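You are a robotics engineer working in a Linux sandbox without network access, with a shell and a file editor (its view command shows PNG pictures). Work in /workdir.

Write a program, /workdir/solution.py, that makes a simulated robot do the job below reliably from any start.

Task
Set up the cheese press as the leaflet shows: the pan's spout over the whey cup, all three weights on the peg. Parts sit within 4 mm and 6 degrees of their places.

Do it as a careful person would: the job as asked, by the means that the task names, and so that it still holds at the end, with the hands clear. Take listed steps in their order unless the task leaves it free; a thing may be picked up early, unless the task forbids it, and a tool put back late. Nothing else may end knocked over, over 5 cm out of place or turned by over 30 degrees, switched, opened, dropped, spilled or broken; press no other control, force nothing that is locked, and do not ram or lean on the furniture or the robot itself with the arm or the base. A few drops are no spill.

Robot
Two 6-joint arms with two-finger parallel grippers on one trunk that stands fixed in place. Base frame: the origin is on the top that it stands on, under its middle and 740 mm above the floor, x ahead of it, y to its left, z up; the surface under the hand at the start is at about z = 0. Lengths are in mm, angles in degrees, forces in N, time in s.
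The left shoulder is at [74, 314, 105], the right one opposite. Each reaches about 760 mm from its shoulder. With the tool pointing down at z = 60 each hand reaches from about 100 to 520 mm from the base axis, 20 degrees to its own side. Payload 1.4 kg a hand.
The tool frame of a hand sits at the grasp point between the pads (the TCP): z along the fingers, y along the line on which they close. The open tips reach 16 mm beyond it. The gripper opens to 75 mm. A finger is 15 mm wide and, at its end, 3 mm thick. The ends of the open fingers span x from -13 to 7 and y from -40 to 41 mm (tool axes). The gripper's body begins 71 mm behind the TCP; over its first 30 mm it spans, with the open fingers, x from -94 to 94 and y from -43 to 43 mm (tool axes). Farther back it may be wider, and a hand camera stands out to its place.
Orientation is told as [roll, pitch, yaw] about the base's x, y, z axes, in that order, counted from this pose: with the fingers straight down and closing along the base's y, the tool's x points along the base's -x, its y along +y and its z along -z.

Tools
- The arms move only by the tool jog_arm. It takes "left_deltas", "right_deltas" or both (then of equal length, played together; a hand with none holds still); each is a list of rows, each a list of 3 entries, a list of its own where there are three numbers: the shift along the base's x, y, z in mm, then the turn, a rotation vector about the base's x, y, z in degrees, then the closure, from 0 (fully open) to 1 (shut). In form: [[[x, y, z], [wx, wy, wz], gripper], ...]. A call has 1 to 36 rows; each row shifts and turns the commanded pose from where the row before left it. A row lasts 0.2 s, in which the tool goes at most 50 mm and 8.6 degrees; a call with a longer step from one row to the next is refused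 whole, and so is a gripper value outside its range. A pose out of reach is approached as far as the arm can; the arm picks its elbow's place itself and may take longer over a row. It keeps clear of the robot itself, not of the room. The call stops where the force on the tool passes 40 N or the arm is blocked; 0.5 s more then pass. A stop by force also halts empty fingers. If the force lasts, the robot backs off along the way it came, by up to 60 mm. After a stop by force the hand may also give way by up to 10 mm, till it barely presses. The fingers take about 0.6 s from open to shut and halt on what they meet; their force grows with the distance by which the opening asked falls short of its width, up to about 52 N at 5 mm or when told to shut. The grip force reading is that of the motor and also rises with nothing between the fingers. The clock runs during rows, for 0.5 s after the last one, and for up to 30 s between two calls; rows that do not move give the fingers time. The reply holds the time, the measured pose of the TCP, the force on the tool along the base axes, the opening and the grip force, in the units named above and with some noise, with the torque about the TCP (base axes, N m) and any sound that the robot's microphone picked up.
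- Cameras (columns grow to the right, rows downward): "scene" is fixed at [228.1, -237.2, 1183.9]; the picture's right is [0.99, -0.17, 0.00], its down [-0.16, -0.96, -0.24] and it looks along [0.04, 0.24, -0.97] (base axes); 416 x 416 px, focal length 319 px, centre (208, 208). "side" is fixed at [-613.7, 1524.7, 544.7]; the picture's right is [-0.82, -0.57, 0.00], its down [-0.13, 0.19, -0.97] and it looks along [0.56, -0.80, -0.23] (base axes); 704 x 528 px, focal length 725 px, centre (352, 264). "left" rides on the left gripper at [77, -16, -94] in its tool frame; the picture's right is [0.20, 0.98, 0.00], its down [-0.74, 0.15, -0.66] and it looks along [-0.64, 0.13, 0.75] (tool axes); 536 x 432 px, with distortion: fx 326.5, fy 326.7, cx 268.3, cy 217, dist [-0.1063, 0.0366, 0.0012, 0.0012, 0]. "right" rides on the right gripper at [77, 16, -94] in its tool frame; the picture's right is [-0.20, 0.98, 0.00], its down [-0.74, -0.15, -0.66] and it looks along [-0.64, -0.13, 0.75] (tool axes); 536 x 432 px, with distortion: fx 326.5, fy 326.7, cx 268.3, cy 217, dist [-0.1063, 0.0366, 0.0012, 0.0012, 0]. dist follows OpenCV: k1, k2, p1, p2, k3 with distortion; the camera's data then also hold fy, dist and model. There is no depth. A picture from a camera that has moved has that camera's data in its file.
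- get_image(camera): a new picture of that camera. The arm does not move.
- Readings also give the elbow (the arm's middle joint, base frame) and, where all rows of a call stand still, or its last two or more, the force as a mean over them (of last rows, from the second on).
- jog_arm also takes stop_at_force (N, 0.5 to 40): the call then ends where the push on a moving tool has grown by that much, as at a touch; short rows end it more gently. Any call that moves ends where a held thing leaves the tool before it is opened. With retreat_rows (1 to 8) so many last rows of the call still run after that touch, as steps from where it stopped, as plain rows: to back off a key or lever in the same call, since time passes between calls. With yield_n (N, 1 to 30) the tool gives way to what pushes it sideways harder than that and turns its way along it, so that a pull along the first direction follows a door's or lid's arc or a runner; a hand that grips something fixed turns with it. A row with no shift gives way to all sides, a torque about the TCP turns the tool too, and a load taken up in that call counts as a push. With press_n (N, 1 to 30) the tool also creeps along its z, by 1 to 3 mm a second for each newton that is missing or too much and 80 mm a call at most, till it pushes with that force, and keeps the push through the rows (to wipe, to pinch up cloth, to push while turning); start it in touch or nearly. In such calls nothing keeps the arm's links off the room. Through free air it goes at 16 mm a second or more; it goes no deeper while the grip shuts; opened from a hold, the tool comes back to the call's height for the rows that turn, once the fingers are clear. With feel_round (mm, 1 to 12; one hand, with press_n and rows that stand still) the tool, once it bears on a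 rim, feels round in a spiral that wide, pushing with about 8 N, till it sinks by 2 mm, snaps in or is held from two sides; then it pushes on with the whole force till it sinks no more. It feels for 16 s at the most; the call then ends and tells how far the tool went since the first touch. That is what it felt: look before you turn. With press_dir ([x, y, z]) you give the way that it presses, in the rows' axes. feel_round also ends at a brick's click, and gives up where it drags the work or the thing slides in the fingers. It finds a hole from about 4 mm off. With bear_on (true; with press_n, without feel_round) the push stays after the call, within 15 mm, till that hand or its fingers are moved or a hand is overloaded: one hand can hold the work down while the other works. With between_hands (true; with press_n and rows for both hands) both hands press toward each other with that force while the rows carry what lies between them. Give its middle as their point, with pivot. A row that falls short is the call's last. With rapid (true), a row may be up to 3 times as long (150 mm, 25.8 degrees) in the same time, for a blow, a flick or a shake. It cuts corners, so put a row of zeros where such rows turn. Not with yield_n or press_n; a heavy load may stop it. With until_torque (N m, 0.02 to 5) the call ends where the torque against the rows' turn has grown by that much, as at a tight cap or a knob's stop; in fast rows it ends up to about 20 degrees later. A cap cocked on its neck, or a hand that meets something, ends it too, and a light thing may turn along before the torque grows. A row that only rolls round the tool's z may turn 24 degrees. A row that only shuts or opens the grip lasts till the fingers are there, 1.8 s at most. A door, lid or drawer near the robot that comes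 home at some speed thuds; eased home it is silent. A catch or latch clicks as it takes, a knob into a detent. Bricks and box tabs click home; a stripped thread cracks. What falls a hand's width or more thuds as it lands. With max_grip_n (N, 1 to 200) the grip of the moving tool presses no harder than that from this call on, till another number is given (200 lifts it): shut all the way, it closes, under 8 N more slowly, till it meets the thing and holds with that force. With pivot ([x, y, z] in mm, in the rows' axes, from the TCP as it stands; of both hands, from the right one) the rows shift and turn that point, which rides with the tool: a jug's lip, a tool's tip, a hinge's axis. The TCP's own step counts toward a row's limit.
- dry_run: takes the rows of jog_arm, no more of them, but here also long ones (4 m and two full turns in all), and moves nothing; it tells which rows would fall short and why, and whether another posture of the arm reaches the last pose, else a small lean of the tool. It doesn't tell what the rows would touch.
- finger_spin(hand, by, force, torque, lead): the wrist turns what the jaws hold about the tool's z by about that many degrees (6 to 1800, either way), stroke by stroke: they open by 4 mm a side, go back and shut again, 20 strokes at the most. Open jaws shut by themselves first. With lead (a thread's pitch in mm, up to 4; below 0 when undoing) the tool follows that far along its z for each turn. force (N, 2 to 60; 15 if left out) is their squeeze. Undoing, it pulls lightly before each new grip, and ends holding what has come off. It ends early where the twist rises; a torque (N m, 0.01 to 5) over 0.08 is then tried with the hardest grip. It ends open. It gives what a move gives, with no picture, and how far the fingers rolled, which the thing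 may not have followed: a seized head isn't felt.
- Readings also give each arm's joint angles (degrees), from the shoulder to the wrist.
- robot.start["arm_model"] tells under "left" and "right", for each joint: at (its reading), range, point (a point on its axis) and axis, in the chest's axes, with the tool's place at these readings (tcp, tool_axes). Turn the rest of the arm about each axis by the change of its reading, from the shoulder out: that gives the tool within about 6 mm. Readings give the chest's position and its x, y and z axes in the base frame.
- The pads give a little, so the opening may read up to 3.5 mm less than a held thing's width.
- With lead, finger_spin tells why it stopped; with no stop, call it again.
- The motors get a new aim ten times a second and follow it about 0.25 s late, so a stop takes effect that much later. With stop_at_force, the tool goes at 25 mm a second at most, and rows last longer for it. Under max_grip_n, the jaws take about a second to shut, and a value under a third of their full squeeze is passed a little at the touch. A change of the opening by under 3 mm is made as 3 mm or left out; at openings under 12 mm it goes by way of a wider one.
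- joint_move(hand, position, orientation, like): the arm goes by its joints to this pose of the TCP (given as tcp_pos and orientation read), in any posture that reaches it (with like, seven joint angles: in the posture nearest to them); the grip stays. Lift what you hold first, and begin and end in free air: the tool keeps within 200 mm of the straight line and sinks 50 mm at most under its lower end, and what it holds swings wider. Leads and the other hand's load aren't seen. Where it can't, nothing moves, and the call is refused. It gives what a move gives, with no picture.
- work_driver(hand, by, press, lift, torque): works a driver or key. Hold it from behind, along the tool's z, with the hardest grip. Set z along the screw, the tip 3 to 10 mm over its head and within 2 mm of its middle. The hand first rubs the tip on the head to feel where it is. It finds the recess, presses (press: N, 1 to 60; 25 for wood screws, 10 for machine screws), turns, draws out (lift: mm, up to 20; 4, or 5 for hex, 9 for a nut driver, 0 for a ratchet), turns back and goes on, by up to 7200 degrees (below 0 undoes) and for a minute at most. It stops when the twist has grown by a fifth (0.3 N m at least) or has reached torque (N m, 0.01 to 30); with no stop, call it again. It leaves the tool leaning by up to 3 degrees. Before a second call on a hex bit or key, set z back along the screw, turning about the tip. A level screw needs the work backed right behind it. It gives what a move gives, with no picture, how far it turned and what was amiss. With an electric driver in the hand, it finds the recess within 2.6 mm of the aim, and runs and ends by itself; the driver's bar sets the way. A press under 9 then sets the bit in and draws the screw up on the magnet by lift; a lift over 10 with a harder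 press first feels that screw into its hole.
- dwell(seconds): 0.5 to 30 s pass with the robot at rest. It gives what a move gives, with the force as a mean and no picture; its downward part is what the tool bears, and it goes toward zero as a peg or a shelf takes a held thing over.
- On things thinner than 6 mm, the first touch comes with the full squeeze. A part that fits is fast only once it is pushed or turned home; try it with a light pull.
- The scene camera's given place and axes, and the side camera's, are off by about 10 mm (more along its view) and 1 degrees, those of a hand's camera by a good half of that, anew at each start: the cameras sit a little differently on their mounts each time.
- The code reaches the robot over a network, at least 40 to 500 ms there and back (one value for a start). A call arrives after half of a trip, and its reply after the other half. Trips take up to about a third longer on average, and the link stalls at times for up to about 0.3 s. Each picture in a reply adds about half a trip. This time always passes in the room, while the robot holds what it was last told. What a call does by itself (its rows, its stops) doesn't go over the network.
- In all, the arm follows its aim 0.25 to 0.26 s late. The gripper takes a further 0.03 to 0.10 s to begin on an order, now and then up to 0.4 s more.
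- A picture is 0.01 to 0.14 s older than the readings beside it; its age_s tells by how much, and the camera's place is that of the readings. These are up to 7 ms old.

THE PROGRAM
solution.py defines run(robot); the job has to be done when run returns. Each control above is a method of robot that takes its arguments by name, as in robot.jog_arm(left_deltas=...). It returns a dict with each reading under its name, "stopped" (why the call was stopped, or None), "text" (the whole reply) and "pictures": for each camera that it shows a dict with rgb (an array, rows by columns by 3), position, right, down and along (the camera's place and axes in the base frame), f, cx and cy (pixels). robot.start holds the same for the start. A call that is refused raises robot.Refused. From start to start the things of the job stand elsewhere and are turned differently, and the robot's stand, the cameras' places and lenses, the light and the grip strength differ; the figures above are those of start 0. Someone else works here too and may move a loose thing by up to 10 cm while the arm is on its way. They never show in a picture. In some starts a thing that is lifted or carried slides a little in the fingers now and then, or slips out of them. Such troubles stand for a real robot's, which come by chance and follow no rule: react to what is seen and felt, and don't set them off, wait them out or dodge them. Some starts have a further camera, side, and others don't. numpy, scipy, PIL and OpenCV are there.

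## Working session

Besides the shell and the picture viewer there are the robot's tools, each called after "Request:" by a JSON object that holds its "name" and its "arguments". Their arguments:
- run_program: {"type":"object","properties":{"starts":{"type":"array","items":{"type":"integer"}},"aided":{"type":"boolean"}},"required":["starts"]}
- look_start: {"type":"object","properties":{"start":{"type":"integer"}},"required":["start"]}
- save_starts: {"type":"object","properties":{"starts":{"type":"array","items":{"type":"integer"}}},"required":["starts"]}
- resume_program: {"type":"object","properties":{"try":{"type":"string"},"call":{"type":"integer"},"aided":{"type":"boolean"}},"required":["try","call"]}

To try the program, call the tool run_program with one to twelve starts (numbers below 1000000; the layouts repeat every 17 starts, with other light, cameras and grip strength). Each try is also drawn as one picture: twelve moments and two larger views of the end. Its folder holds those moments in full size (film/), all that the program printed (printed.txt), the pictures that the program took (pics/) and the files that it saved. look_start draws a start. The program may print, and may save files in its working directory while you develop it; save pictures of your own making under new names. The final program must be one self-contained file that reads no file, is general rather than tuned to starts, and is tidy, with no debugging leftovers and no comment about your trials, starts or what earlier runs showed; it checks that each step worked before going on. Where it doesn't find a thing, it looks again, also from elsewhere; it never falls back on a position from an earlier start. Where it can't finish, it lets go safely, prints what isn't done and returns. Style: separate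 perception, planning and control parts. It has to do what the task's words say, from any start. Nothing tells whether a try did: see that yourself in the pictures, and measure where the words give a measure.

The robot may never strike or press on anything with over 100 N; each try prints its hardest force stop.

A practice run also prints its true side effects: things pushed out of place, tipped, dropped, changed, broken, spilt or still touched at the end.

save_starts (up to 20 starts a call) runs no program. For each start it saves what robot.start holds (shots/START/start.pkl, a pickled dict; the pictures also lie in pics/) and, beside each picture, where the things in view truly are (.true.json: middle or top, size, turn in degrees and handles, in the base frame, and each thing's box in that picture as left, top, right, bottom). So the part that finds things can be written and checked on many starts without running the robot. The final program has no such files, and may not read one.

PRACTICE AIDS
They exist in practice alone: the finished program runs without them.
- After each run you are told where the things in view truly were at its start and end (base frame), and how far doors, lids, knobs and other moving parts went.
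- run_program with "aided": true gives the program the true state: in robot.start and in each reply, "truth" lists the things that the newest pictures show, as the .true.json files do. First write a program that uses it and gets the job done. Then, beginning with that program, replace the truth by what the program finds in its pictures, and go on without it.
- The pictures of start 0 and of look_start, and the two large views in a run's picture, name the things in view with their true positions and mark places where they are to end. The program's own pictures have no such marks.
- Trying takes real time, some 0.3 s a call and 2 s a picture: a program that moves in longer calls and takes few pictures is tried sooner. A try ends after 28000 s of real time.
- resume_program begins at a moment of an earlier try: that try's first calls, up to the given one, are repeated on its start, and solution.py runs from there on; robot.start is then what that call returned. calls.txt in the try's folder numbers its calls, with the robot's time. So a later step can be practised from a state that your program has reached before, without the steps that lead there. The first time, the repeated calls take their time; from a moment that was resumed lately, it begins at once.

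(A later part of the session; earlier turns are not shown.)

```bash
cd /workdir && cp tmp/final_032.py solution.py && cat src/5_belief.py src/6_sight.py
```

```text
# ======================================================================================
# Perception: one filter for the errors of arms and cameras and for the poses of the parts
# ======================================================================================

JOINT_OFFSET = 2.5
JOINT_DRIFT = np.array([.12, .12, .12, .2, .2, .2])
JOINT_GIVE = np.array([0, .15, .15, .5, .4, .4])


def variance(*sigmas):
    return np.diag(np.square(np.hstack(sigmas).astype(float)))


class Belief:
    """The joint covariance of all members; each member keeps its own estimate."""

    def __init__(self):
        self.doubt, self.members = np.zeros((0, 0)), []

    def enrol(self, member, doubt):
        member.span = slice(len(self.doubt), len(self.doubt) + len(doubt))
        self.doubt = np.pad(self.doubt, (0, len(doubt)))
        self.doubt[member.span, member.span] = doubt
        self.members.append(member)

    def fade(self, span, kept, fresh):
        """Keeps a share of what is known of some states and adds fresh doubt."""
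        self.doubt[span] *= kept
        self.doubt[:, span] *= kept
        self.doubt[span, span] += fresh

    def relative(self, thing, viewer):
        """The pose of a thing from a viewer, and the rates of its own twist by the states."""
        pose, count = thing.pose(), len(self.doubt)
        return inverse(viewer.pose()) @ pose, adjoint(inverse(pose)) @ (thing.rates(count) - viewer.rates(count))

    def expect(self, thing, viewer, noise):
        """The pose of a thing from a viewer, and its covariance."""
        pose, rates = self.relative(thing, viewer)
        return pose, rates @ self.doubt @ rates.T + noise

    def absorb(self, thing, viewer, fit, noise):
        """Iterated update from a fit that was made under the doubt that expect() gave."""
        done = np.zeros(len(self.doubt))
        for _ in range(3):
            pose, rates = self.relative(thing, viewer)
            shared = self.doubt @ rates.T
            total = rates @ shared + noise
            step = shared @ np.linalg.solve(total, to_twist(inverse(pose) @ fit.pose) + rates @ done) - done
            for member in self.members:
                member.nudge(step[member.span])
            done += step
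        self.doubt -= shared @ fit.information @ np.linalg.solve(np.eye(6) + total @ fit.information, shared.T)
        self.doubt = (self.doubt + self.doubt.T) / 2


class Body:
    """Something with a pose on a parent: a camera, a part, a piece of furniture."""

    def __init__(self, belief, parent, local, doubt):
        self.belief, self.parent, self.local = belief, parent, local
        belief.enrol(self, doubt)

    def pose(self):
        return self.parent.pose() @ self.local if self.parent else self.local

    def rates(self, count):
        """The twist of the body, told at the base's origin, for one unit of each state of the filter."""
        out = self.parent.rates(count) if self.parent else np.zeros((6, count))
        out[:, self.span] += adjoint(self.pose())
        return out

    def nudge(self, twist):
        self.local = self.local @ from_twist(twist)

    def put(self, parent, pose, doubt):
        """Starts afresh from this pose in the base frame, riding on the parent."""
        self.parent, self.local = parent, inverse(parent.pose()) @ pose if parent else pose
        self.belief.fade(self.span, 0, doubt)

    def loosen(self, doubt):
        self.belief.fade(self.span, 1, doubt)


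class Limb:
    """Where an arm truly is: its readings plus offsets, a wandering rest, and give under load."""

    def __init__(self, belief, side, tool, camera):
        self.belief, self.kinematics = belief, Kinematics(side)
        self.readings, self.width, self.load = self.kinematics.solve(tool), OPENING, ()
        self.errors = np.array([np.zeros(6), np.zeros(6), JOINT_GIVE])
        belief.enrol(self, variance([JOINT_OFFSET] * 6, JOINT_DRIFT, .7 * JOINT_GIVE))
        self.told_mount = inverse(tool) @ camera
        self.camera = Body(belief, self, self.told_mount, variance([5.5] * 3, [.55] * 3))
        self.calibrated, self.cached = False, None

    def torques(self, joints):
        return self.kinematics.torques(joints, LINK_MASSES + self.load)

    def error(self, joints):
        return self.errors[0] + self.errors[1] + self.errors[2] * self.torques(joints)

    def joints(self):
        return self.readings + self.error(self.readings)

    def pose(self):
        if self.cached is None:
            self.cached = self.kinematics.tool(self.joints())
        return self.cached

    def rates(self, count):
        screws, out = self.kinematics.screws(self.joints()), np.zeros((6, count))
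        out[:, self.span] = np.c_[screws, screws, screws * self.torques(self.readings)]
        return out

    def nudge(self, step):
        self.errors, self.cached = self.errors + step.reshape(3, 6), None

    def read(self, tool):
        """Takes a new reading of the tool's pose."""
        readings = self.kinematics.solve(tool)
        kept = np.exp(-norm(readings - self.readings) / 60)
        wandering = slice(self.span.start + 6, self.span.start + 12)
        self.belief.fade(wandering, kept, (1 - kept ** 2) * variance(JOINT_DRIFT))
        self.errors[1] *= kept
        self.readings, self.cached = readings, None

    def blockers(self):
        links = self.kinematics.links(self.joints())
        return [(links[-1], gripper_solids(self.width), 1.5)] + [(links[i], [s], 0) for i, s in LINK_SOLIDS]


# ======================================================================================
# Perception: finding parts and keeping track of them
# ======================================================================================

FIT_NOISE = variance([.25] * 3, [.15] * 3)
NEST_PLAY = .9
GOOD_FIT = .4
POST_END, POST_END_CONTRAST = 183, .7
TABLE_AREA = np.array([(110, 530), (-620, 700)])
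SCENE_ERROR = 50
# Ramps, from 0 at the first value to 1 at the second, of brightness, warmth, greenness and warmth in the dark.
COLOURS = {'wood': [(0, 70, 105), (1, .25, .42)],
           'blue': [(1, -.05, -.25)],
           'steel': [(0, 35, 60), (1, .6, .45), (1, -.25, -.1)],
           'pale': [(0, 80, 120), (1, .5, .38), (1, -.25, -.1)],
           'curd': [(0, 70, 110), (1, .55, .42), (2, .025, .06)],
           'iron': [(0, 170, 110), (3, .38, .26), (1, -.35, -.2)],
           'dark': [(0, 160, 110)]}


def colour_score(picture, poses, spots):
    """How well the colours suit a part at each pose (told from the camera); unseen spots are undecided."""
    score = 1
    for colour, points in spots.items():
        points = carry(poses, points)
        pixels = picture.project(points)
        x, y = np.moveaxis(np.clip(np.rint(pixels), 0, picture.size - 1).astype(int), -1, 0)
        red, green, blue = np.moveaxis(picture.image[y, x], -1, 0)
        bright = np.maximum(np.maximum(red, green), blue)
        values = (bright, (red - blue) / (bright + 10), (green - (red + blue) / 2) / (bright + 10),
                  (red - blue) / (bright + 45))
        suits = np.prod([np.clip((values[i] - zero) / (one - zero), 0, 1) for i, zero, one in COLOURS[colour]], axis=0)
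        seen = picture.holds(pixels, 0) * picture.free[y, x] * (points[..., 2] > 20)
        score = score * (seen * suits + (1 - seen) * .45).mean(-1)
    return score ** (1 / len(spots))


def scan(picture, camera, kind, places):
    """The places at which an upright part is likely, as poses, best first."""
    if not len(places):
        return []
    view = inverse(camera)
    colour = colour_score(picture, view @ frame(places), kind.spots)
    pixel = np.median(norm(places - camera[:3, 3], axis=1)) / picture.focal[0]
    slack = min(SLACKS, key=lambda s: abs(s * pixel - 5))

    def edge_score(at, points, directions):
        some = np.unique(np.linspace(0, len(points) - 1, 110).astype(int))
        seen = carry(view, at[:, None] + points[some])
        normals = picture.normals(seen[len(seen) // 2], directions[some] @ view[:3, :3].T)[1]
        return picture.edge_score(picture.project(seen), normals, slack)

    def outline(shape, eye):
        points, directions = shape.outline(eye, max(3 * pixel, 4))
        keep = ~hidden(eye, points, [(np.eye(4), shape.solids, -.3)])
        return points[keep], directions[keep]

    core = Shape(kind.shape.solids[:4], *([edge for edge in edges if edge.x == edge.y == 0]
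                                          for edges in (kind.shape.rims, kind.shape.walls)))
    score, yaw = np.zeros(len(places)), np.zeros(len(places))
    cells = np.unique(places[:, :2] // (30 * pixel + 10), axis=0, return_inverse=True)[1].ravel()
    for cell in range(cells.max() + 1):
        at = places[cells == cell]
        score[cells == cell] = edge_score(at, *outline(core, camera[:3, 3] - at.mean(0)))
    if kind is RACK:
        tree, merit, yaws = KDTree(places), np.r_[score + .2 * colour, 0], np.arange(0, 360, 1.5)
        rows = carry(turn('z', yaws), np.outer(SOCKETS, (1, 0, 0)))
        keep = np.argsort(-merit[:-1])[:1200]
        places, colour = places[keep], colour[keep]
        scores = merit[tree.query(places[:, None] + rows[:, None], distance_upper_bound=3)[1]].sum(2)
        score, yaw = scores.max(0), yaws[scores.argmax(0)]
    elif kind.period:
        keep = np.argsort(-score - colour)[:400]
        places, colour, yaws = places[keep], colour[keep], np.arange(0, kind.period, 4)
        points, directions = outline(kind.shape, np.array([0, 0, 2000.]))
        scores = np.array([edge_score(places, carry(t, points), carry(t, directions)) for t in turn('z', yaws)])
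        score, yaw = scores.max(0), yaws[scores.argmax(0)]
    found = []
    for i in np.argsort(-score - .4 * colour)[:600]:
        if all(norm(places[i] - pose[:3, 3]) > 16 for pose in found):
            found.append(frame(places[i]) @ turn('z', yaw[i]))
    return found


class Thing(Body):
    """A part in the room."""

    def __init__(self, belief, kind):
        super().__init__(belief, None, np.eye(4), np.zeros((6, 6)))
        self.kind, self.shape, self.located = kind, kind.shape, False
        self.home, self.last_place, self.refuted, self.spoilt = None, None, [], []
        self.facing_known, self.in_doubt, self.fell = True, False, False

    def put(self, parent, pose, doubt):
        super().put(parent, pose, doubt)
        self.facing_known = self.kind is not PAN

    @property
    def held(self):
        return isinstance(self.parent, Limb)

    def gripped_at_end(self):
        """Whether the held thing has slid down so far that the fingers have only its very top."""
        return inverse(self.local)[2, 3] > max(self.kind.grip.heights) + 19

    def slide(self, amount):
        """The doubt that a slide and a swivel between the pads bring."""
        about_pads = adjoint(inverse(self.local))
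        return amount ** 2 * about_pads @ variance(1, .4, 1, .8, 1.6, .8) @ about_pads.T

    def stray(self):
        """How far the thing may have strayed unseen and yet be near."""
        if self.held:
            return self.slide(5)
        return variance(2.5, 2.5, 2, 2, 2, 3) if self.parent else resting_doubt(self.kind, 10, 8)


def resting_doubt(kind, across, yaw):
    """A part lies on the table or on a board, or aslant on a board's edge."""
    if kind is BASE:
        return variance(across, across, .1, .03, .03, yaw)
    if kind is RACK:
        return variance(across, across, .5, .3, .3, yaw)
    slant = min(7.5, 280 / kind.shape.reach)
    return variance(across, across, 3, slant, slant, yaw if kind.period else .1)


def outdoes(fit, other, lead):
    """Whether a fit is plainly the better one, and matches at least so many more edge points."""
    better = fit.quality > max(other.quality + .12, GOOD_FIT + .05) and fit.points > .7 * other.points
    return better and (fit.quality - other.quality) * fit.points > lead


def around(place, reach):
    return [(middle - reach, middle + reach) for middle in place]


class World:
    """All that is known of the robot and the parts."""

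    def __init__(self, start):
        self.belief, self.random = Belief(), np.random.default_rng(0)
        told = {name: Picture(start['pictures'][name]).told_pose for name in ('scene', 'left', 'right')}
        self.limbs = {hand: Limb(self.belief, side, read_tool(start, hand), told[hand])
                      for hand, side in (('left', 1), ('right', -1))}
        self.cameras = {hand: limb.camera for hand, limb in self.limbs.items()}
        self.cameras['scene'] = Body(self.belief, None, told['scene'], variance(7, 7, 13, .7, .7, .7))
        self.table = Body(self.belief, None, np.eye(4), np.zeros((6, 6)))
        self.things, self.suspects = [], []
        self.bare_places, self.vacated = np.zeros((0, 3)), []

    def add(self, kind):
        self.things.append(Thing(self.belief, kind))
        return self.things[-1]

    def located(self):
        return [thing for thing in self.things if thing.located]

    def other(self, limb):
        return next(other for other in self.limbs.values() if other is not limb)

    def held_by(self, limb):
        return next((thing for thing in self.located() if thing.parent is limb), None)

    def take(self, limb, thing, grasp):
        """The thing now rides in the hand, about as the grasp had it."""
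        if not thing.parent:
            thing.home = frame(thing.pose()[:3, 3]) @ turn('z', bearing(thing.pose()[:3, 0]))
            if tilt(thing.pose()) < 4:
                self.vacated.append((thing.home[:3, 3], thing.shape.half[1]))
        thing.put(limb, limb.pose() @ inverse(grasp), np.zeros((6, 6)))
        self.let_slide(thing, 1.5)
        limb.load = ((5, tuple(TCP + carry(thing.local, thing.shape.middle[None] * (0, 0, .6))[0]), thing.kind.mass),)

    def let_slide(self, thing, amount):
        thing.loosen(thing.slide(amount))

    def touch(self, thing, others):
        """The held thing has met the others: it may have slid in the fingers, and pushed them aside."""
        self.let_slide(thing, 1)
        for other in others:
            other.loosen(variance(1.2, 1.2, .1, .1, .1, .3))

    def nest(self, thing, guide):
        """A thing that is down in or on a round guide is about on that guide's axis."""
        expected, doubt = self.belief.expect(thing, guide, FIT_NOISE)
        information = variance(1, 1, 0, 0, 0, 0) / NEST_PLAY ** 2
        off = np.r_[-expected[:2, 3] @ expected[:2, :2], 0, 0, 0, 0]
        step = np.linalg.solve(np.linalg.inv(doubt) + information, information @ off)
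        self.belief.absorb(thing, guide, Fit(expected @ from_twist(step), information, 1, 0), FIT_NOISE)

    def disturb(self, thing):
        """The fingers may have pushed the thing."""
        thing.put(thing.parent, thing.pose(), thing.stray())

    def lose(self, thing):
        """The thing has left the hand, or isn't where it was thought to stand."""
        thing.last_place, thing.fell = thing.pose()[:2, 3], thing.held
        if thing.held:
            thing.parent.load = ()
        elif not thing.parent:
            thing.refuted.append(thing.last_place)
        thing.put(None, thing.pose(), np.zeros((6, 6)))
        thing.located = False

    def drop(self, thing, pose):
        """The held thing has probably fallen on to this place."""
        thing.put(thing.parent, frame(pose[:3, 3]) @ turn('z', bearing(thing.pose()[:3, 0])), thing.stray())

    def leave(self, thing, parent):
        """The thing now stands where the hand left it."""
        thing.parent.load = ()
        thing.put(parent, thing.pose(), variance(1.5, 1.5, 2, 1.5, 1.5, 1.5))
        if parent:
            parent.loosen(variance(.5, .5, .02, .01, .01, .2))

    def develop(self, name, data):
        """A picture from the named camera, with the hand's own gripper blanked."""
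        picture = Picture(data)
        picture.camera, picture.limb = self.cameras[name], self.limbs.get(name)
        if picture.limb:
            picture.limb.read(picture.told_pose @ inverse(picture.limb.told_mount))
            picture.mask(gripper_solids(picture.limb.width), picture.camera.local)
        return picture

    def blockers(self, viewer, thing=None):
        """All that can hide the thing from a camera, but for the viewer's own arm."""
        blockers = [(other.pose(), other.shape.solids, 0) for other in self.located() if other is not thing]
        return blockers + [blocker for limb in self.limbs.values() if limb is not viewer for blocker in limb.blockers()]

    def tracker(self, picture, thing, shape=None):
        blockers = self.blockers(picture.limb, thing) + (picture.limb.blockers()[:1] if picture.limb else [])
        view = inverse(picture.camera.pose())
        return Tracker(picture, shape or thing.shape, [(view @ pose, solids, grow) for pose, solids, grow in blockers])

    def doubt_between(self, thing, other):
        """The covariance of a thing's place from another's, in the base frame's axes."""
        axes = thing.pose()[:3, :3]
        return axes @ self.belief.expect(thing, other, FIT_NOISE)[1][:3, :3] @ axes.T

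    def share_seen(self, limb, tool, points):
        """The share of the points that the hand's camera would see from a tool pose."""
        camera = tool @ limb.camera.local
        seen = carry(inverse(camera), points)
        framed = (np.abs(seen[:, :2]) < seen[:, 2:] * (.75, .6)).all(1)
        blockers = self.blockers(limb) + [(tool, gripper_solids(OPENING), 3)]
        return np.mean(framed & ~hidden(camera[:3, 3], points, blockers))

    def calibrate(self, picture):
        """Finds the hand camera's true place from the open fingers, if that is still to do."""
        limb, free = picture.limb, picture.free
        if limb.calibrated:
            return
        picture.free, picture.maps = np.ones_like(free), {}
        expected, doubt = self.belief.expect(limb, picture.camera, FIT_NOISE)
        fit = Tracker(picture, finger_outline(limb.width)).fit(expected, doubt, self.random)
        limb.calibrated = fit.quality > .65
        if limb.calibrated:
            self.belief.absorb(limb, picture.camera, fit, FIT_NOISE)
        picture.mask(gripper_solids(limb.width), picture.camera.local)

    def try_fit(self, picture, thing, stray=0):
        expected, doubt = self.belief.expect(thing, picture.camera, FIT_NOISE + stray)
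        return self.tracker(picture, thing).fit(expected, doubt, self.random)

    def measure(self, picture, thing, wanted):
        """Fits a thing near where it is believed to be, and learns from it if the fit is good."""
        least = 25 if wanted else 50
        if len(self.tracker(picture, thing).visible(inverse(picture.camera.pose()) @ thing.pose())[0]) < least:
            return False
        if wanted:
            thing.loosen(thing.stray() * (.006 if thing.held else .003))
        if thing.kind is POST and thing.parent is picture.limb:
            self.find_end(picture, thing)
        fit = self.try_fit(picture, thing)
        if wanted and fit.quality < .7 and fit.points >= 45:
            wide = self.try_fit(picture, thing, thing.stray())
            if outdoes(wide, fit, 30 if thing.kind is BASE else 0):
                thing.loosen(thing.stray())
                fit = wide
        good = fit.quality > GOOD_FIT and fit.points >= least
        if good:
            self.belief.absorb(thing, picture.camera, fit, FIT_NOISE)
            if wanted and thing.kind is PAN:
                self.find_spout(picture, thing)
        elif not thing.parent and fit.points >= 100 and fit.quality < (.32 if thing.kind is BASE else .2):
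            if all(norm(place - thing.pose()[:2, 3]) > 20 for place in thing.refuted):
                self.suspects.append(thing)
        return good

    def find_end(self, picture, post):
        """Learns how far a post has slid down from where its top shows between the fingers."""
        pose = inverse(picture.camera.pose()) @ post.pose()
        heights = np.arange(min(inverse(post.local)[2, 3], 165) - 25, POST_END - 9, .5)
        strips = turn('z', bearing(inverse(pose)[:3, 3]) + np.arange(-20, 21, 5))
        pixels = picture.project(carry(pose @ strips, np.outer(heights, (0, 0, 1)) + (8, 0, 0)))
        shades = np.log(cv2.remap(picture.image, pixels.astype(np.float32), None, cv2.INTER_LINEAR) + 25)
        change = np.median(norm(shades[:, 4:] - shades[:, :-4], axis=2), axis=0) * picture.holds(pixels).all(0)[4:]
        ends = heights[4:][change > POST_END_CONTRAST]
        if len(ends):
            post.put(post.parent, post.pose() @ shift(z=ends[0] - POST_END), post.slide(2))

    def find_spout(self, picture, pan):
        """Learns which way the pan faces if its spout shows, where it is expected or anywhere round it."""
        tracker, expected = self.tracker(picture, pan, SPOUT), inverse(picture.camera.pose()) @ pan.pose()

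        def score(pose):
            points, directions = tracker.visible(pose)
            if len(points) < 25:
                return 0
            edges = picture.normals(carry(pose, points), directions @ pose[:3, :3].T)
            return picture.edge_score(*edges, 2) * np.sqrt(min(len(points), 80))

        for yaws in ([0], np.arange(0, 360, 2.5)):
            pose = max(expected @ turn('z', yaws), key=score)
            fit = tracker.refine(pose, pose, variance(.5, .5, .5, .3, .3, 2))
            if fit.quality > .53 and fit.points >= 25:
                yaw = bearing((inverse(expected) @ fit.pose)[:3, 0])
                if abs(yaw) > 1.5:
                    pan.put(pan.parent, pan.pose() @ turn('z', yaw), variance(3, 3, 2, 2, 2, 1))
                    self.measure(picture, pan, False)
                pan.facing_known = True
                return

    def observe(self, picture, wanted):
        """Measures the wanted things and any others near by, surest first.

        Returns those that were seen, and those that they stand on.
        """
        view, order, self.suspects = inverse(picture.camera.pose()), [], []
        for thing in self.located():
            middle = carry(view @ thing.pose(), thing.shape.middle[None])[0]
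            near = middle[2] > 30 and norm(middle) < 480 and (np.abs(middle[:2]) < middle[2] + thing.shape.reach).all()
            if thing in wanted or near and thing.kind is not RACK:
                order.append((thing.kind is not BASE, -np.prod(thing.shape.half[:2]) / norm(middle) ** 2, thing))
        order.sort(key=lambda entry: entry[:2])
        seen = [thing for *_, thing in order if self.measure(picture, thing, thing in wanted)]
        seen += [thing.parent for thing in seen if thing.parent in self.things]
        self.suspects = [thing for thing in self.suspects if thing not in seen]
        return seen

    def review(self, picture, things):
        """Looks round for those of the things that are plainly gone from their places."""
        for thing in things:
            fit = self.try_fit(picture, thing)
            if fit.points >= 25 and fit.quality * colour_score(picture, fit.pose, thing.kind.spots) < .15:
                pose = thing.pose()
                if not self.find(picture, thing, around(pose[:2, 3], 130)):
                    thing.put(None, pose, resting_doubt(thing.kind, 4, 4))
                    thing.located = True

    def note_bare_table(self, picture):
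        """Notes where the table between the arms is bare."""
        places = mesh(range(130, 470, 15), range(-200, 260, 15), [0])
        poses = inverse(picture.camera.pose()) @ frame(places)
        self.bare_places = places[colour_score(picture, poses, {'pale': ring(10, 0, 6)}) > .9]

    def vacant(self, picture, thing, poses):
        """The poses at which the thing would neither show nor stand where another one is known to."""
        eye, points = picture.camera.pose()[:3, 3], carry(poses, next(iter(thing.kind.spots.values()))[::2])
        rays = points.reshape(-1, 3) - eye
        beyond = eye + rays * (1 + 30 / norm(rays, axis=1, keepdims=True))
        others = [other for other in self.located() if thing not in (other, other.parent)]
        covered = hidden(eye, beyond, [(other.pose(), other.shape.solids, 1) for other in others])
        free = covered.reshape(points.shape[:-1]).mean(-1) < .55
        feet = poses[:, None, :3, 3] * (1, 1, 0) + np.outer((3, 12), (0, 0, 1))
        for other in () if thing.fell else others:
            free &= other.shape.distance(carry(inverse(other.pose()), feet)).min(1) > 0
        return free

    def find(self, picture, thing, area, strictness=1):
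        """Searches an area for a thing, wherever it was thought to be. Returns whether it is there."""
        camera, kind, best = picture.camera.pose(), thing.kind, (0,)
        places = mesh(*(np.arange(low, high, 4) for low, high in area), [kind.rest])
        places = places[colour_score(picture, inverse(camera) @ frame(places), kind.spots) > .6 * strictness]
        for place in thing.refuted[-2:] * (picture.limb is None):
            places = places[norm(places[:, :2] - place, axis=1) > 12]
        for pose in scan(picture, camera, kind, places[self.vacant(picture, thing, frame(places))])[:6]:
            thing.put(None, pose, resting_doubt(kind, 5, 3))
            fit = self.try_fit(picture, thing)
            colour = colour_score(picture, fit.pose, kind.spots)
            merit = fit.quality * colour * (fit.points >= 20)
            if merit > best[0] and self.vacant(picture, thing, camera @ fit.pose[None])[0]:
                best = merit, pose, fit
        thing.located = best[0] > (.3 if kind is RACK else .36) * strictness
        if thing.located:
            _, pose, fit = best
            thing.put(None, pose, resting_doubt(kind, 60, 20))
            expected, doubt = self.belief.expect(thing, picture.camera, FIT_NOISE)
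            fit = self.tracker(picture, thing).refine(fit.pose, expected, doubt)
            self.belief.absorb(thing, picture.camera, fit, FIT_NOISE)
        return thing.located


def read_tool(reply, hand):
    axes = Rotation.from_euler('xyz', reply[hand + '_orientation'], degrees=True).as_matrix()
    return frame(reply[hand + '_tcp_pos'], axes) @ FINGERS_DOWN
```

```bash
cd /workdir && cmp solution.py tmp/final_032.py && echo same
```

```text
same
```

Request:
{"name": "run_program", "arguments": {"starts": [1112,1113,1114,1115,1116,1117,1118,1119,1120,1121,1122,1123], "aided": false}}

```text
start 1112: the program ran to its end; ended at 808 s after 698 calls; force stops 0; side effects: none; picture: runs/034_start1112/film.png
truly, at the start (base frame, mm): cheese press base middle [223.0, 100.0, 27.0], turned -174.0 degrees; guide post middle [505.0, 500.0, 101.0], turned -90.0 degrees; guide post middle [505.0, 445.0, 101.0], turned -90.0 degrees; guide post middle [505.0, 390.0, 101.0], turned -90.0 degrees; guide post middle [505.0, 335.0, 101.0], turned -90.0 degrees; whey cup middle [193.0, -533.0, 28.0], turned 43.0 degrees; drip pan middle [236.0, -262.0, 18.0], turned -158.0 degrees; filled cheese mould middle [400.0, -319.0, 48.0], turned -87.0 degrees; round follower middle [417.0, -433.0, 27.0], turned -87.0 degrees; pusher block middle [328.0, -521.0, 31.0], turned -15.0 degrees; pressing plate middle [242.0, 441.0, 61.0], turned -92.0 degrees; iron weight middle [397.0, 342.0, 21.0], turned -116.0 degrees; iron weight middle [380.0, 263.0, 21.0], turned -90.0 degrees; iron weight middle [470.0, 263.0, 21.0], turned -90.0 degrees; right press board middle [330.0, -408.0, 4.0], turned -87.0 degrees; left press board middle [390.0, 375.0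, 17.0], turned -90.0 degrees
truly, at the end (base frame, mm): cheese press base middle [223.0, 100.0, 27.0], turned -174.0 degrees; guide post middle [181.0, 158.0, 113.0], turned -158.0 degrees; guide post middle [324.0, 174.0, 113.0], turned -132.0 degrees; guide post middle [195.0, 35.0, 113.0], turned -164.0 degrees; guide post middle [338.0, 51.0, 113.0], turned -143.0 degrees; whey cup middle [133.0, 91.0, 26.0], turned 109.0 degrees; drip pan middle [233.0, 101.0, 60.0], turned -174.0 degrees; filled cheese mould middle [260.0, 106.0, 96.0], turned -19.0 degrees; round follower middle [259.0, 105.0, 129.0], turned -6.0 degrees; pusher block middle [259.0, 104.0, 145.0], turned 90.0 degrees; pressing plate middle [259.0, 105.0, 220.0], turned -174.0 degrees; iron weight middle [258.0, 106.0, 221.0], turned 161.0 degrees; iron weight middle [259.0, 106.0, 247.0], turned -113.0 degrees; iron weight middle [260.0, 105.0, 195.0], turned -113.0 degrees; right press board middle [330.0, -408.0, 4.0], turned -87.0 degrees; left press board middle [390.0, 375.0, 17.0], turned -90.0 degrees
The cheese press is set up.

start 1113: the program ran to its end; ended at 904 s after 827 calls; force stops 0; side effects: none; picture: runs/034_start1113/film.png
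truly, at the start (base frame, mm): cheese press base middle [374.0, 163.0, 27.0], turned 108.0 degrees; guide post middle [505.0, 650.0, 101.0], turned -90.0 degrees; guide post middle [505.0, 595.0, 101.0], turned -90.0 degrees; guide post middle [505.0, 540.0, 101.0], turned -90.0 degrees; guide post middle [505.0, 485.0, 101.0], turned -90.0 degrees; whey cup middle [292.0, -352.0, 28.0], turned 116.0 degrees; drip pan middle [230.0, -212.0, 18.0], turned 154.0 degrees; filled cheese mould middle [411.0, -178.0, 48.0], turned -89.0 degrees; round follower middle [427.0, -314.0, 27.0], turned -43.0 degrees; pusher block middle [370.0, -424.0, 28.0], turned -178.0 degrees; pressing plate middle [330.0, 570.0, 61.0], turned -90.0 degrees; iron weight middle [241.0, 423.0, 21.0], turned 165.0 degrees; iron weight middle [380.0, 413.0, 21.0], turned -90.0 degrees; iron weight middle [470.0, 413.0, 21.0], turned -90.0 degrees; right press board middle [338.0, -264.0, 4.0], turned -89.0 degrees; left press board middle [390.0, 525.0, 17.0], turned -90.0 degrees
truly, at the end (base frame, mm): cheese press base middle [374.0, 163.0, 27.0], turned 109.0 degrees; guide post middle [304.0, 177.0, 113.0], turned -155.0 degrees; guide post middle [422.0, 217.0, 113.0], turned -141.0 degrees; guide post middle [350.0, 41.0, 113.0], turned -162.0 degrees; guide post middle [468.0, 80.0, 113.0], turned -147.0 degrees; whey cup middle [344.0, 249.0, 26.0], turned 9.0 degrees; drip pan middle [376.0, 154.0, 60.0], turned 109.0 degrees; filled cheese mould middle [385.0, 130.0, 96.0], turned -50.0 degrees; round follower middle [386.0, 129.0, 129.0], turned 12.0 degrees; pusher block middle [385.0, 129.0, 145.0], turned -75.0 degrees; pressing plate middle [387.0, 129.0, 220.0],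 turned 109.0 degrees; iron weight middle [386.0, 129.0, 247.0], turned 65.0 degrees; iron weight middle [386.0, 129.0, 221.0], turned -141.0 degrees; iron weight middle [386.0, 130.0, 195.0], turned -137.0 degrees; right press board middle [338.0, -264.0, 4.0], turned -89.0 degrees; left press board middle [390.0, 525.0, 17.0], turned -90.0 degrees
The cheese press is set up.

start 1114: the program ran to its end; ended at 908 s after 848 calls; force stops 0; side effects: none; picture: runs/034_start1114/film.png
truly, at the start (base frame, mm): cheese press base middle [334.0, 157.0, 27.0], turned -88.0 degrees; guide post middle [500.0, 642.0, 101.0], turned -89.0 degrees; guide post middle [500.0, 587.0, 101.0], turned -89.0 degrees; guide post middle [501.0, 532.0, 101.0], turned -89.0 degrees; guide post middle [502.0, 477.0, 101.0], turned -89.0 degrees; whey cup middle [292.0, -378.0, 28.0], turned -30.0 degrees; drip pan middle [202.0, -231.0, 18.0], turned 97.0 degrees; filled cheese mould middle [420.0, -180.0, 48.0], turned -90.0 degrees; round follower middle [385.0, -291.0, 27.0], turned -85.0 degrees; pusher block middle [455.0, -399.0, 31.0], turned 72.0 degrees; pressing plate middle [296.0, 565.0, 61.0], turned -8.0 degrees; iron weight middle [278.0, 400.0, 21.0], turned -5.0 degrees; iron weight middle [379.0, 403.0, 21.0], turned -89.0 degrees; iron weight middle [469.0, 405.0, 21.0], turned -89.0 degrees; right press board middle [345.0, -265.0, 4.0], turned -90.0 degrees; left press board middle [387.0, 515.0, 17.0], turned -89.0 degrees
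truly, at the end (base frame, mm): cheese press base middle [334.0, 157.0, 27.0], turned -88.0 degrees; guide post middle [268.0, 262.0, 113.0], turned -128.0 degrees; guide post middle [273.0, 119.0, 113.0], turned -168.0 degrees; guide post middle [391.0, 268.0, 113.0], turned -124.0 degrees; guide post middle [398.0, 124.0, 113.0], turned -138.0 degrees; whey cup middle [337.0, 66.0, 26.0], turned 84.0 degrees; drip pan middle [333.0, 166.0, 60.0], turned -88.0 degrees; filled cheese mould middle [334.0, 194.0, 96.0], turned -55.0 degrees; round follower middle [333.0, 194.0, 129.0], turned -50.0 degrees; pusher block middle [333.0, 195.0, 145.0], turned 140.0 degrees; pressing plate middle [333.0, 194.0, 220.0], turned -88.0 degrees; iron weight middle [333.0, 195.0, 247.0], turned -78.0 degrees; iron weight middle [333.0, 195.0, 221.0], turned -132.0 degrees; iron weight middle [333.0, 195.0, 195.0], turned -134.0 degrees; right press board middle [345.0, -265.0, 4.0], turned -90.0 degrees; left press board middle [387.0, 515.0, 17.0], turned -89.0 degrees
The cheese press is set up.

start 1115: the program ran to its end; ended at 942 s after 819 calls; force stops 0; side effects: none; picture: runs/034_start1115/film.png
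truly, at the start (base frame, mm): cheese press base middle [398.0, 53.0, 27.0], turned -93.0 degrees; guide post middle [500.0, 542.0, 101.0], turned -90.0 degrees; guide post middle [500.0, 487.0, 101.0], turned -90.0 degrees; guide post middle [500.0, 432.0, 101.0], turned -90.0 degrees; guide post middle [501.0, 383.0, 101.0], turned -89.0 degrees; whey cup middle [198.0, -492.0, 28.0], turned -162.0 degrees; drip pan middle [229.0, -202.0, 18.0], turned 128.0 degrees; filled cheese mould middle [408.0, -260.0, 48.0], turned 160.0 degrees; round follower middle [405.0, -381.0, 27.0], turned -89.0 degrees; pusher block middle [343.0, -513.0, 28.0], turned -180.0 degrees; pressing plate middle [312.0, 440.0, 61.0], turned -8.0 degrees; iron weight middle [245.0, 290.0, 21.0], turned 156.0 degrees; iron weight middle [374.0, 305.0, 21.0], turned -90.0 degrees; iron weight middle [464.0, 305.0, 21.0], turned -90.0 degrees; right press board middle [320.0, -352.0, 4.0], turned -89.0 degrees; left press board middle [384.0, 417.0, 17.0], turned -90.0 degrees
truly, at the end (base frame, mm): cheese press base middle [398.0, 53.0, 27.0], turned -93.0 degrees; guide post middle [341.0, 164.0, 113.0], turned -148.0 degrees; guide post middle [334.0, 21.0, 113.0], turned -168.0 degrees; guide post middle [465.0, 158.0, 113.0], turned -118.0 degrees; guide post middle [458.0, 15.0, 113.0], turned 180.0 degrees; whey cup middle [393.0, -37.0, 26.0], turned -34.0 degrees; drip pan middle [398.0, 64.0, 60.0], turned -93.0 degrees; filled cheese mould middle [399.0, 89.0, 96.0], turned -159.0 degrees; round follower middle [400.0, 89.0, 129.0], turned -24.0 degrees; pusher block middle [400.0, 88.0, 145.0], turned -81.0 degrees; pressing plate middle [398.0, 90.0, 220.0], turned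 -93.0 degrees; iron weight middle [398.0, 89.0, 247.0], turned -175.0 degrees; iron weight middle [398.0, 89.0, 221.0], turned -152.0 degrees; iron weight middle [398.0, 89.0, 195.0], turned -142.0 degrees; right press board middle [320.0, -352.0, 4.0], turned -89.0 degrees; left press board middle [385.0, 417.0, 17.0], turned -90.0 degrees
The cheese press is set up.

start 1116: the program ran to its end; ended at 881 s after 739 calls; force stops 0; side effects: none; picture: runs/034_start1116/film.png
truly, at the start (base frame, mm): cheese press base middle [348.0, 93.0, 27.0], turned 164.0 degrees; guide post middle [501.0, 564.0, 101.0], turned -88.0 degrees; guide post middle [502.0, 510.0, 101.0], turned -88.0 degrees; guide post middle [504.0, 455.0, 101.0], turned -88.0 degrees; guide post middle [505.0, 400.0, 101.0], turned -88.0 degrees; whey cup middle [237.0, -519.0, 28.0], turned 153.0 degrees; drip pan middle [245.0, -227.0, 18.0], turned 51.0 degrees; filled cheese mould middle [413.0, -283.0, 48.0], turned -88.0 degrees; round follower middle [289.0, -414.0, 27.0], turned 110.0 degrees; pusher block middle [394.0, -508.0, 31.0], turned 129.0 degrees; pressing plate middle [328.0, 479.0, 61.0], turned -88.0 degrees; iron weight middle [281.0, 329.0, 21.0], turned -122.0 degrees; iron weight middle [371.0, 320.0, 21.0], turned -165.0 degrees; iron weight middle [462.0, 317.0, 21.0], turned 90.0 degrees; right press board middle [341.0, -371.0, 4.0], turned -88.0 degrees; left press board middle [389.0, 436.0, 17.0], turned -88.0 degrees
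truly, at the end (base frame, mm): cheese press base middle [348.0, 93.0, 27.0], turned 164.0 degrees; guide post middle [332.0, 162.0, 113.0], turned -147.0 degrees; guide post middle [297.0, 43.0, 113.0], turned -157.0 degrees; guide post middle [469.0, 122.0, 113.0], turned -122.0 degrees; guide post middle [435.0, 3.0, 113.0], turned -137.0 degrees; whey cup middle [261.0, 118.0, 26.0], turned -162.0 degrees; drip pan middle [358.0, 89.0, 60.0], turned 164.0 degrees; filled cheese mould middle [383.0, 82.0, 96.0], turned -39.0 degrees; round follower middle [385.0, 83.0, 129.0], turned -151.0 degrees; pusher block middle [385.0, 83.0, 145.0], turned -152.0 degrees; pressing plate middle [382.0, 82.0, 220.0], turned 164.0 degrees; iron weight middle [383.0, 81.0, 247.0], turned 167.0 degrees; iron weight middle [381.0, 82.0, 221.0], turned 150.0 degrees; iron weight middle [383.0, 81.0, 195.0], turned 34.0 degrees; right press board middle [341.0, -371.0, 4.0], turned -88.0 degrees; left press board middle [389.0, 436.0, 17.0], turned -88.0 degrees
The cheese press is set up.

start 1117: the program ran to its end; ended at 1050 s after 830 calls; force stops 0; side effects: none; picture: runs/034_start1117/film.png
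truly, at the start (base frame, mm): cheese press base middle [349.0, 71.0, 27.0], turned -111.0 degrees; guide post middle [505.0, 550.0, 101.0], turned -90.0 degrees; guide post middle [505.0, 495.0, 101.0], turned -90.0 degrees; guide post middle [505.0, 440.0, 101.0], turned -90.0 degrees; guide post middle [505.0, 385.0, 101.0], turned -90.0 degrees; whey cup middle [261.0, -525.0, 26.0], turned -12.0 degrees; drip pan middle [225.0, -317.0, 18.0], turned 95.0 degrees; filled cheese mould middle [390.0, -271.0, 48.0], turned -172.0 degrees; round follower middle [430.0, -395.0, 27.0], turned -90.0 degrees; pusher block middle [373.0, -499.0, 31.0], turned -168.0 degrees; pressing plate middle [389.0, 452.0, 61.0], turned -90.0 degrees; iron weight middle [235.0, 320.0, 20.0], turned -89.0 degrees; iron weight middle [369.0, 301.0, 21.0], turned -127.0 degrees; iron weight middle [470.0, 313.0, 21.0], turned -90.0 degrees; right press board middle [345.0, -365.0, 4.0], turned -90.0 degrees; left press board middle [390.0, 425.0, 17.0], turned -90.0 degrees
truly, at the end (base frame, mm): cheese press base middle [349.0, 71.0, 27.0], turned -111.0 degrees; guide post middle [330.0, 194.0, 113.0], turned -142.0 degrees; guide post middle [278.0, 60.0, 113.0], turned -157.0 degrees; guide post middle [446.0, 150.0, 113.0], turned -131.0 degrees; guide post middle [394.0, 16.0, 113.0], turned -142.0 degrees; whey cup middle [316.0, -14.0, 26.0], turned 145.0 degrees; drip pan middle [352.0, 78.0, 60.0], turned -111.0 degrees; filled cheese mould middle [362.0, 104.0, 96.0], turned -110.0 degrees; round follower middle [362.0, 105.0, 129.0], turned -27.0 degrees; pusher block middle [361.0, 104.0, 145.0], turned -85.0 degrees; pressing plate middle [362.0, 105.0, 220.0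], turned -111.0 degrees; iron weight middle [361.0, 105.0, 247.0], turned -112.0 degrees; iron weight middle [361.0, 104.0, 221.0], turned -168.0 degrees; iron weight middle [362.0, 105.0, 195.0], turned -92.0 degrees; right press board middle [345.0, -365.0, 4.0], turned -90.0 degrees; left press board middle [390.0, 425.0, 17.0], turned -90.0 degrees
The cheese press is set up.

start 1118: the program ran to its end; ended at 900 s after 781 calls; force stops 0; side effects: none; picture: runs/034_start1118/film.png
truly, at the start (base frame, mm): cheese press base middle [317.0, 67.0, 27.0], turned -101.0 degrees; guide post middle [505.0, 550.0, 101.0], turned -90.0 degrees; guide post middle [505.0, 495.0, 101.0], turned -90.0 degrees; guide post middle [505.0, 440.0, 101.0], turned -90.0 degrees; guide post middle [505.0, 385.0, 101.0], turned -90.0 degrees; whey cup middle [418.0, -497.0, 28.0], turned 165.0 degrees; drip pan middle [218.0, -287.0, 18.0], turned -109.0 degrees; filled cheese mould middle [401.0, -276.0, 48.0], turned -94.0 degrees; round follower middle [408.0, -376.0, 27.0], turned -99.0 degrees; pusher block middle [232.0, -496.0, 31.0], turned 20.0 degrees; pressing plate middle [274.0, 469.0, 61.0], turned 20.0 degrees; iron weight middle [290.0, 313.0, 21.0], turned -90.0 degrees; iron weight middle [446.0, 419.0, 21.0], turned 174.0 degrees; iron weight middle [470.0, 313.0, 21.0], turned -90.0 degrees; right press board middle [321.0, -356.0, 4.0], turned -94.0 degrees; left press board middle [390.0, 425.0, 17.0], turned -90.0 degrees
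truly, at the end (base frame, mm): cheese press base middle [317.0, 67.0, 27.0], turned -101.0 degrees; guide post middle [276.0, 186.0, 113.0], turned -147.0 degrees; guide post middle [250.0, 44.0, 113.0], turned -160.0 degrees; guide post middle [398.0, 162.0, 113.0], turned -129.0 degrees; guide post middle [371.0, 21.0, 113.0], turned -140.0 degrees; whey cup middle [300.0, -22.0, 26.0], turned -86.0 degrees; drip pan middle [319.0, 77.0, 60.0], turned -101.0 degrees; filled cheese mould middle [326.0, 103.0, 96.0], turned -43.0 degrees; round follower middle [324.0, 103.0, 129.0], turned -36.0 degrees; pusher block middle [324.0, 103.0, 145.0], turned 139.0 degrees; pressing plate middle [323.0, 102.0, 220.0], turned -101.0 degrees; iron weight middle [323.0, 104.0, 247.0], turned -155.0 degrees; iron weight middle [323.0, 104.0, 221.0], turned 118.0 degrees; iron weight middle [323.0, 104.0, 195.0], turned -126.0 degrees; right press board middle [321.0, -356.0, 4.0], turned -94.0 degrees; left press board middle [390.0, 425.0, 17.0], turned -90.0 degrees
The cheese press is set up.

start 1119: the program ran to its end; ended at 1109 s after 927 calls; force stops 0; side effects: none; picture: runs/034_start1119/film.png
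truly, at the start (base frame, mm): cheese press base middle [342.0, 150.0, 27.0], turned -170.0 degrees; guide post middle [505.0, 550.0, 101.0], turned -90.0 degrees; guide post middle [505.0, 495.0, 101.0], turned -90.0 degrees; guide post middle [505.0, 440.0, 101.0], turned -90.0 degrees; guide post middle [505.0, 385.0, 101.0], turned -90.0 degrees; whey cup middle [207.0, -502.0, 28.0], turned 177.0 degrees; drip pan middle [268.0, -363.0, 18.0], turned 89.0 degrees; filled cheese mould middle [408.0, -274.0, 48.0], turned 6.0 degrees; round follower middle [417.0, -470.0, 27.0], turned 109.0 degrees; pusher block middle [305.0, -521.0, 31.0], turned -121.0 degrees; pressing plate middle [330.0, 470.0, 61.0], turned -90.0 degrees; iron weight middle [452.0, 399.0, 21.0], turned -2.0 degrees; iron weight middle [258.0, 320.0, 21.0], turned -39.0 degrees; iron weight middle [470.0, 313.0, 21.0], turned -90.0 degrees; right press board middle [329.0, -385.0, 4.0], turned -92.0 degrees; left press board middle [390.0, 425.0, 17.0], turned -90.0 degrees
truly, at the end (base frame, mm): cheese press base middle [342.0, 150.0, 27.0], turned -170.0 degrees; guide post middle [296.0, 205.0, 113.0], turned -146.0 degrees; guide post middle [318.0, 83.0, 113.0], turned -159.0 degrees; guide post middle [437.0, 231.0, 113.0], turned -118.0 degrees; guide post middle [460.0, 109.0, 113.0], turned -124.0 degrees; whey cup middle [253.0, 134.0, 26.0], turned -97.0 degrees; drip pan middle [352.0, 151.0, 60.0], turned -166.0 degrees; filled cheese mould middle [379.0, 157.0, 96.0], turned 74.0 degrees; round follower middle [379.0, 159.0, 129.0], turned -177.0 degrees; pusher block middle [378.0, 158.0, 145.0], turned -56.0 degrees; pressing plate middle [378.0, 156.0, 220.0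], turned -170.0 degrees; iron weight middle [377.0, 157.0, 221.0], turned -36.0 degrees; iron weight middle [377.0, 157.0, 247.0], turned -108.0 degrees; iron weight middle [377.0, 157.0, 195.0], turned -54.0 degrees; right press board middle [329.0, -385.0, 4.0], turned -92.0 degrees; left press board middle [390.0, 425.0, 17.0], turned -90.0 degrees
The cheese press is set up.

start 1120: the program ran to its end; ended at 994 s after 787 calls; force stops 0; side effects: none; picture: runs/034_start1120/film.png
truly, at the start (base frame, mm): cheese press base middle [326.0, 71.0, 27.0], turned -103.0 degrees; guide post middle [505.0, 550.0, 101.0], turned -90.0 degrees; guide post middle [505.0, 495.0, 101.0], turned -90.0 degrees; guide post middle [505.0, 440.0, 101.0], turned -90.0 degrees; guide post middle [505.0, 385.0, 101.0], turned -90.0 degrees; whey cup middle [293.0, -474.0, 28.0], turned 20.0 degrees; drip pan middle [257.0, -218.0, 18.0], turned 116.0 degrees; filled cheese mould middle [420.0, -280.0, 48.0], turned -90.0 degrees; round follower middle [432.0, -494.0, 27.0], turned 61.0 degrees; pusher block middle [293.0, -392.0, 31.0], turned -70.0 degrees; pressing plate middle [330.0, 470.0, 61.0], turned -90.0 degrees; iron weight middle [260.0, 307.0, 21.0], turned 122.0 degrees; iron weight middle [385.0, 297.0, 21.0], turned -98.0 degrees; iron weight middle [470.0, 313.0, 21.0], turned -90.0 degrees; right press board middle [345.0, -365.0, 4.0], turned -90.0 degrees; left press board middle [390.0, 425.0, 17.0], turned -90.0 degrees
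truly, at the end (base frame, mm): cheese press base middle [326.0, 71.0, 27.0], turned -103.0 degrees; guide post middle [289.0, 190.0, 113.0], turned -149.0 degrees; guide post middle [258.0, 50.0, 113.0], turned -173.0 degrees; guide post middle [411.0, 162.0, 113.0], turned -133.0 degrees; guide post middle [379.0, 22.0, 113.0], turned -143.0 degrees; whey cup middle [305.0, -18.0, 26.0], turned 147.0 degrees; drip pan middle [327.0, 79.0, 60.0], turned -103.0 degrees; filled cheese mould middle [334.0, 106.0, 96.0], turned -35.0 degrees; round follower middle [333.0, 106.0, 129.0], turned 129.0 degrees; pusher block middle [333.0, 105.0, 145.0], turned -21.0 degrees; pressing plate middle [334.0, 106.0, 220.0], turned -103.0 degrees; iron weight middle [333.0, 107.0, 247.0], turned 45.0 degrees; iron weight middle [334.0, 107.0, 221.0], turned -91.0 degrees; iron weight middle [335.0, 107.0, 195.0], turned -108.0 degrees; right press board middle [345.0, -365.0, 4.0], turned -90.0 degrees; left press board middle [390.0, 425.0, 17.0], turned -90.0 degrees
The cheese press is set up.

start 1121: the program ran to its end; ended at 996 s after 841 calls; force stops 0; side effects: none; picture: runs/034_start1121/film.png
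truly, at the start (base frame, mm): cheese press base middle [246.0, 102.0, 27.0], turned -122.0 degrees; guide post middle [505.0, 550.0, 101.0], turned -90.0 degrees; guide post middle [505.0, 495.0, 101.0], turned -90.0 degrees; guide post middle [505.0, 440.0, 101.0], turned -90.0 degrees; guide post middle [505.0, 385.0, 101.0], turned -90.0 degrees; whey cup middle [268.0, -490.0, 28.0], turned 81.0 degrees; drip pan middle [257.0, -214.0, 18.0], turned -61.0 degrees; filled cheese mould middle [411.0, -234.0, 48.0], turned -178.0 degrees; round follower middle [448.0, -485.0, 27.0], turned -173.0 degrees; pusher block middle [183.0, -462.0, 28.0], turned 26.0 degrees; pressing plate middle [286.0, 470.0, 61.0], turned -156.0 degrees; iron weight middle [290.0, 313.0, 21.0], turned -90.0 degrees; iron weight middle [380.0, 313.0, 21.0], turned -90.0 degrees; iron weight middle [469.0, 289.0, 21.0], turned -140.0 degrees; right press board middle [345.0, -365.0, 4.0], turned -90.0 degrees; left press board middle [390.0, 425.0, 17.0], turned -90.0 degrees
truly, at the end (base frame, mm): cheese press base middle [246.0, 102.0, 27.0], turned -122.0 degrees; guide post middle [253.0, 227.0, 113.0], turned -134.0 degrees; guide post middle [175.0, 106.0, 113.0], turned -178.0 degrees; guide post middle [357.0, 160.0, 113.0], turned -132.0 degrees; guide post middle [280.0, 39.0, 113.0], turned -149.0 degrees; whey cup middle [197.0, 26.0, 26.0], turned -173.0 degrees; drip pan middle [250.0, 111.0, 60.0], turned -123.0 degrees; filled cheese mould middle [265.0, 134.0, 96.0], turned -119.0 degrees; round follower middle [265.0, 132.0, 129.0], turned -88.0 degrees; pusher block middle [265.0, 132.0, 145.0], turned -139.0 degrees; pressing plate middle [265.0, 133.0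, 220.0], turned 58.0 degrees; iron weight middle [265.0, 133.0, 247.0], turned -74.0 degrees; iron weight middle [264.0, 134.0, 221.0], turned -95.0 degrees; iron weight middle [266.0, 134.0, 195.0], turned 171.0 degrees; right press board middle [345.0, -365.0, 4.0], turned -90.0 degrees; left press board middle [390.0, 425.0, 17.0], turned -90.0 degrees
The cheese press is set up.

start 1122: the program ran to its end; ended at 985 s after 909 calls; force stops 0; side effects: none; picture: runs/034_start1122/film.png
truly, at the start (base frame, mm): cheese press base middle [297.0, 138.0, 27.0], turned -8.0 degrees; guide post middle [504.0, 553.0, 101.0], turned -90.0 degrees; guide post middle [504.0, 498.0, 101.0], turned -90.0 degrees; guide post middle [504.0, 443.0, 101.0], turned -90.0 degrees; guide post middle [504.0, 388.0, 101.0], turned -90.0 degrees; whey cup middle [231.0, -482.0, 28.0], turned -23.0 degrees; drip pan middle [267.0, -210.0, 18.0], turned -114.0 degrees; filled cheese mould middle [429.0, -242.0, 48.0], turned -159.0 degrees; round follower middle [430.0, -395.0, 27.0], turned -90.0 degrees; pusher block middle [322.0, -391.0, 31.0], turned 161.0 degrees; pressing plate middle [329.0, 472.0, 61.0], turned -90.0 degrees; iron weight middle [226.0, 312.0, 18.0], turned 40.0 degrees; iron weight middle [313.0, 291.0, 21.0], turned -180.0 degrees; iron weight middle [469.0, 316.0, 21.0], turned -90.0 degrees; right press board middle [345.0, -365.0, 4.0], turned -90.0 degrees; left press board middle [389.0, 427.0, 17.0], turned -90.0 degrees
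truly, at the end (base frame, mm): cheese press base middle [297.0, 138.0, 27.0], turned -8.0 degrees; guide post middle [198.0, 214.0, 113.0], turned -139.0 degrees; guide post middle [182.0, 91.0, 113.0], turned -169.0 degrees; guide post middle [340.0, 195.0, 113.0], turned -128.0 degrees; guide post middle [325.0, 72.0, 113.0], turned -133.0 degrees; whey cup middle [388.0, 126.0, 26.0], turned 137.0 degrees; drip pan middle [288.0, 139.0, 60.0], turned -8.0 degrees; filled cheese mould middle [261.0, 144.0, 96.0], turned -99.0 degrees; round follower middle [263.0, 144.0, 129.0], turned 6.0 degrees; pusher block middle [263.0, 144.0, 145.0], turned -94.0 degrees; pressing plate middle [261.0, 142.0, 220.0], turned 172.0 degrees; iron weight middle [262.0, 142.0, 247.0], turned -33.0 degrees; iron weight middle [261.0, 142.0, 221.0], turned -169.0 degrees; iron weight middle [263.0, 142.0, 195.0], turned -109.0 degrees; right press board middle [345.0, -365.0, 4.0], turned -90.0 degrees; left press board middle [389.0, 427.0, 17.0], turned -90.0 degrees
The cheese press is set up.

start 1123: the program ran to its end; ended at 946 s after 752 calls; force stops 0; side effects: none; picture: runs/034_start1123/film.png
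truly, at the start (base frame, mm): cheese press base middle [395.0, 76.0, 27.0], turned -97.0 degrees; guide post middle [505.0, 550.0, 101.0], turned -90.0 degrees; guide post middle [505.0, 495.0, 101.0], turned -90.0 degrees; guide post middle [505.0, 440.0, 101.0], turned -90.0 degrees; guide post middle [505.0, 385.0, 101.0], turned -90.0 degrees; whey cup middle [210.0, -462.0, 28.0], turned -7.0 degrees; drip pan middle [248.0, -215.0, 18.0], turned -56.0 degrees; filled cheese mould middle [420.0, -280.0, 48.0], turned -90.0 degrees; round follower middle [430.0, -395.0, 27.0], turned -90.0 degrees; pusher block middle [440.0, -530.0, 28.0], turned -143.0 degrees; pressing plate middle [303.0, 447.0, 61.0], turned 3.0 degrees; iron weight middle [290.0, 313.0, 21.0], turned -90.0 degrees; iron weight middle [380.0, 313.0, 21.0], turned -90.0 degrees; iron weight middle [470.0, 313.0, 21.0], turned -90.0 degrees; right press board middle [345.0, -365.0, 4.0], turned -90.0 degrees; left press board middle [390.0, 425.0, 17.0], turned -90.0 degrees
truly, at the end (base frame, mm): cheese press base middle [395.0, 76.0, 27.0], turned -97.0 degrees; guide post middle [347.0, 191.0, 113.0], turned -142.0 degrees; guide post middle [328.0, 48.0, 113.0], turned -152.0 degrees; guide post middle [469.0, 176.0, 113.0], turned -126.0 degrees; guide post middle [452.0, 33.0, 113.0], turned -132.0 degrees; whey cup middle [382.0, -14.0, 26.0], turned 136.0 degrees; drip pan middle [396.0, 86.0, 60.0], turned -98.0 degrees; filled cheese mould middle [399.0, 112.0, 96.0], turned -42.0 degrees; round follower middle [399.0, 112.0, 129.0], turned -31.0 degrees; pusher block middle [398.0, 111.0, 145.0], turned -93.0 degrees; pressing plate middle [399.0, 112.0, 220.0], turned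 -97.0 degrees; iron weight middle [400.0, 111.0, 247.0], turned -147.0 degrees; iron weight middle [399.0, 110.0, 221.0], turned -142.0 degrees; iron weight middle [399.0, 112.0, 195.0], turned -137.0 degrees; right press board middle [345.0, -365.0, 4.0], turned -90.0 degrees; left press board middle [390.0, 425.0, 17.0], turned -90.0 degrees
The cheese press is set up.
```

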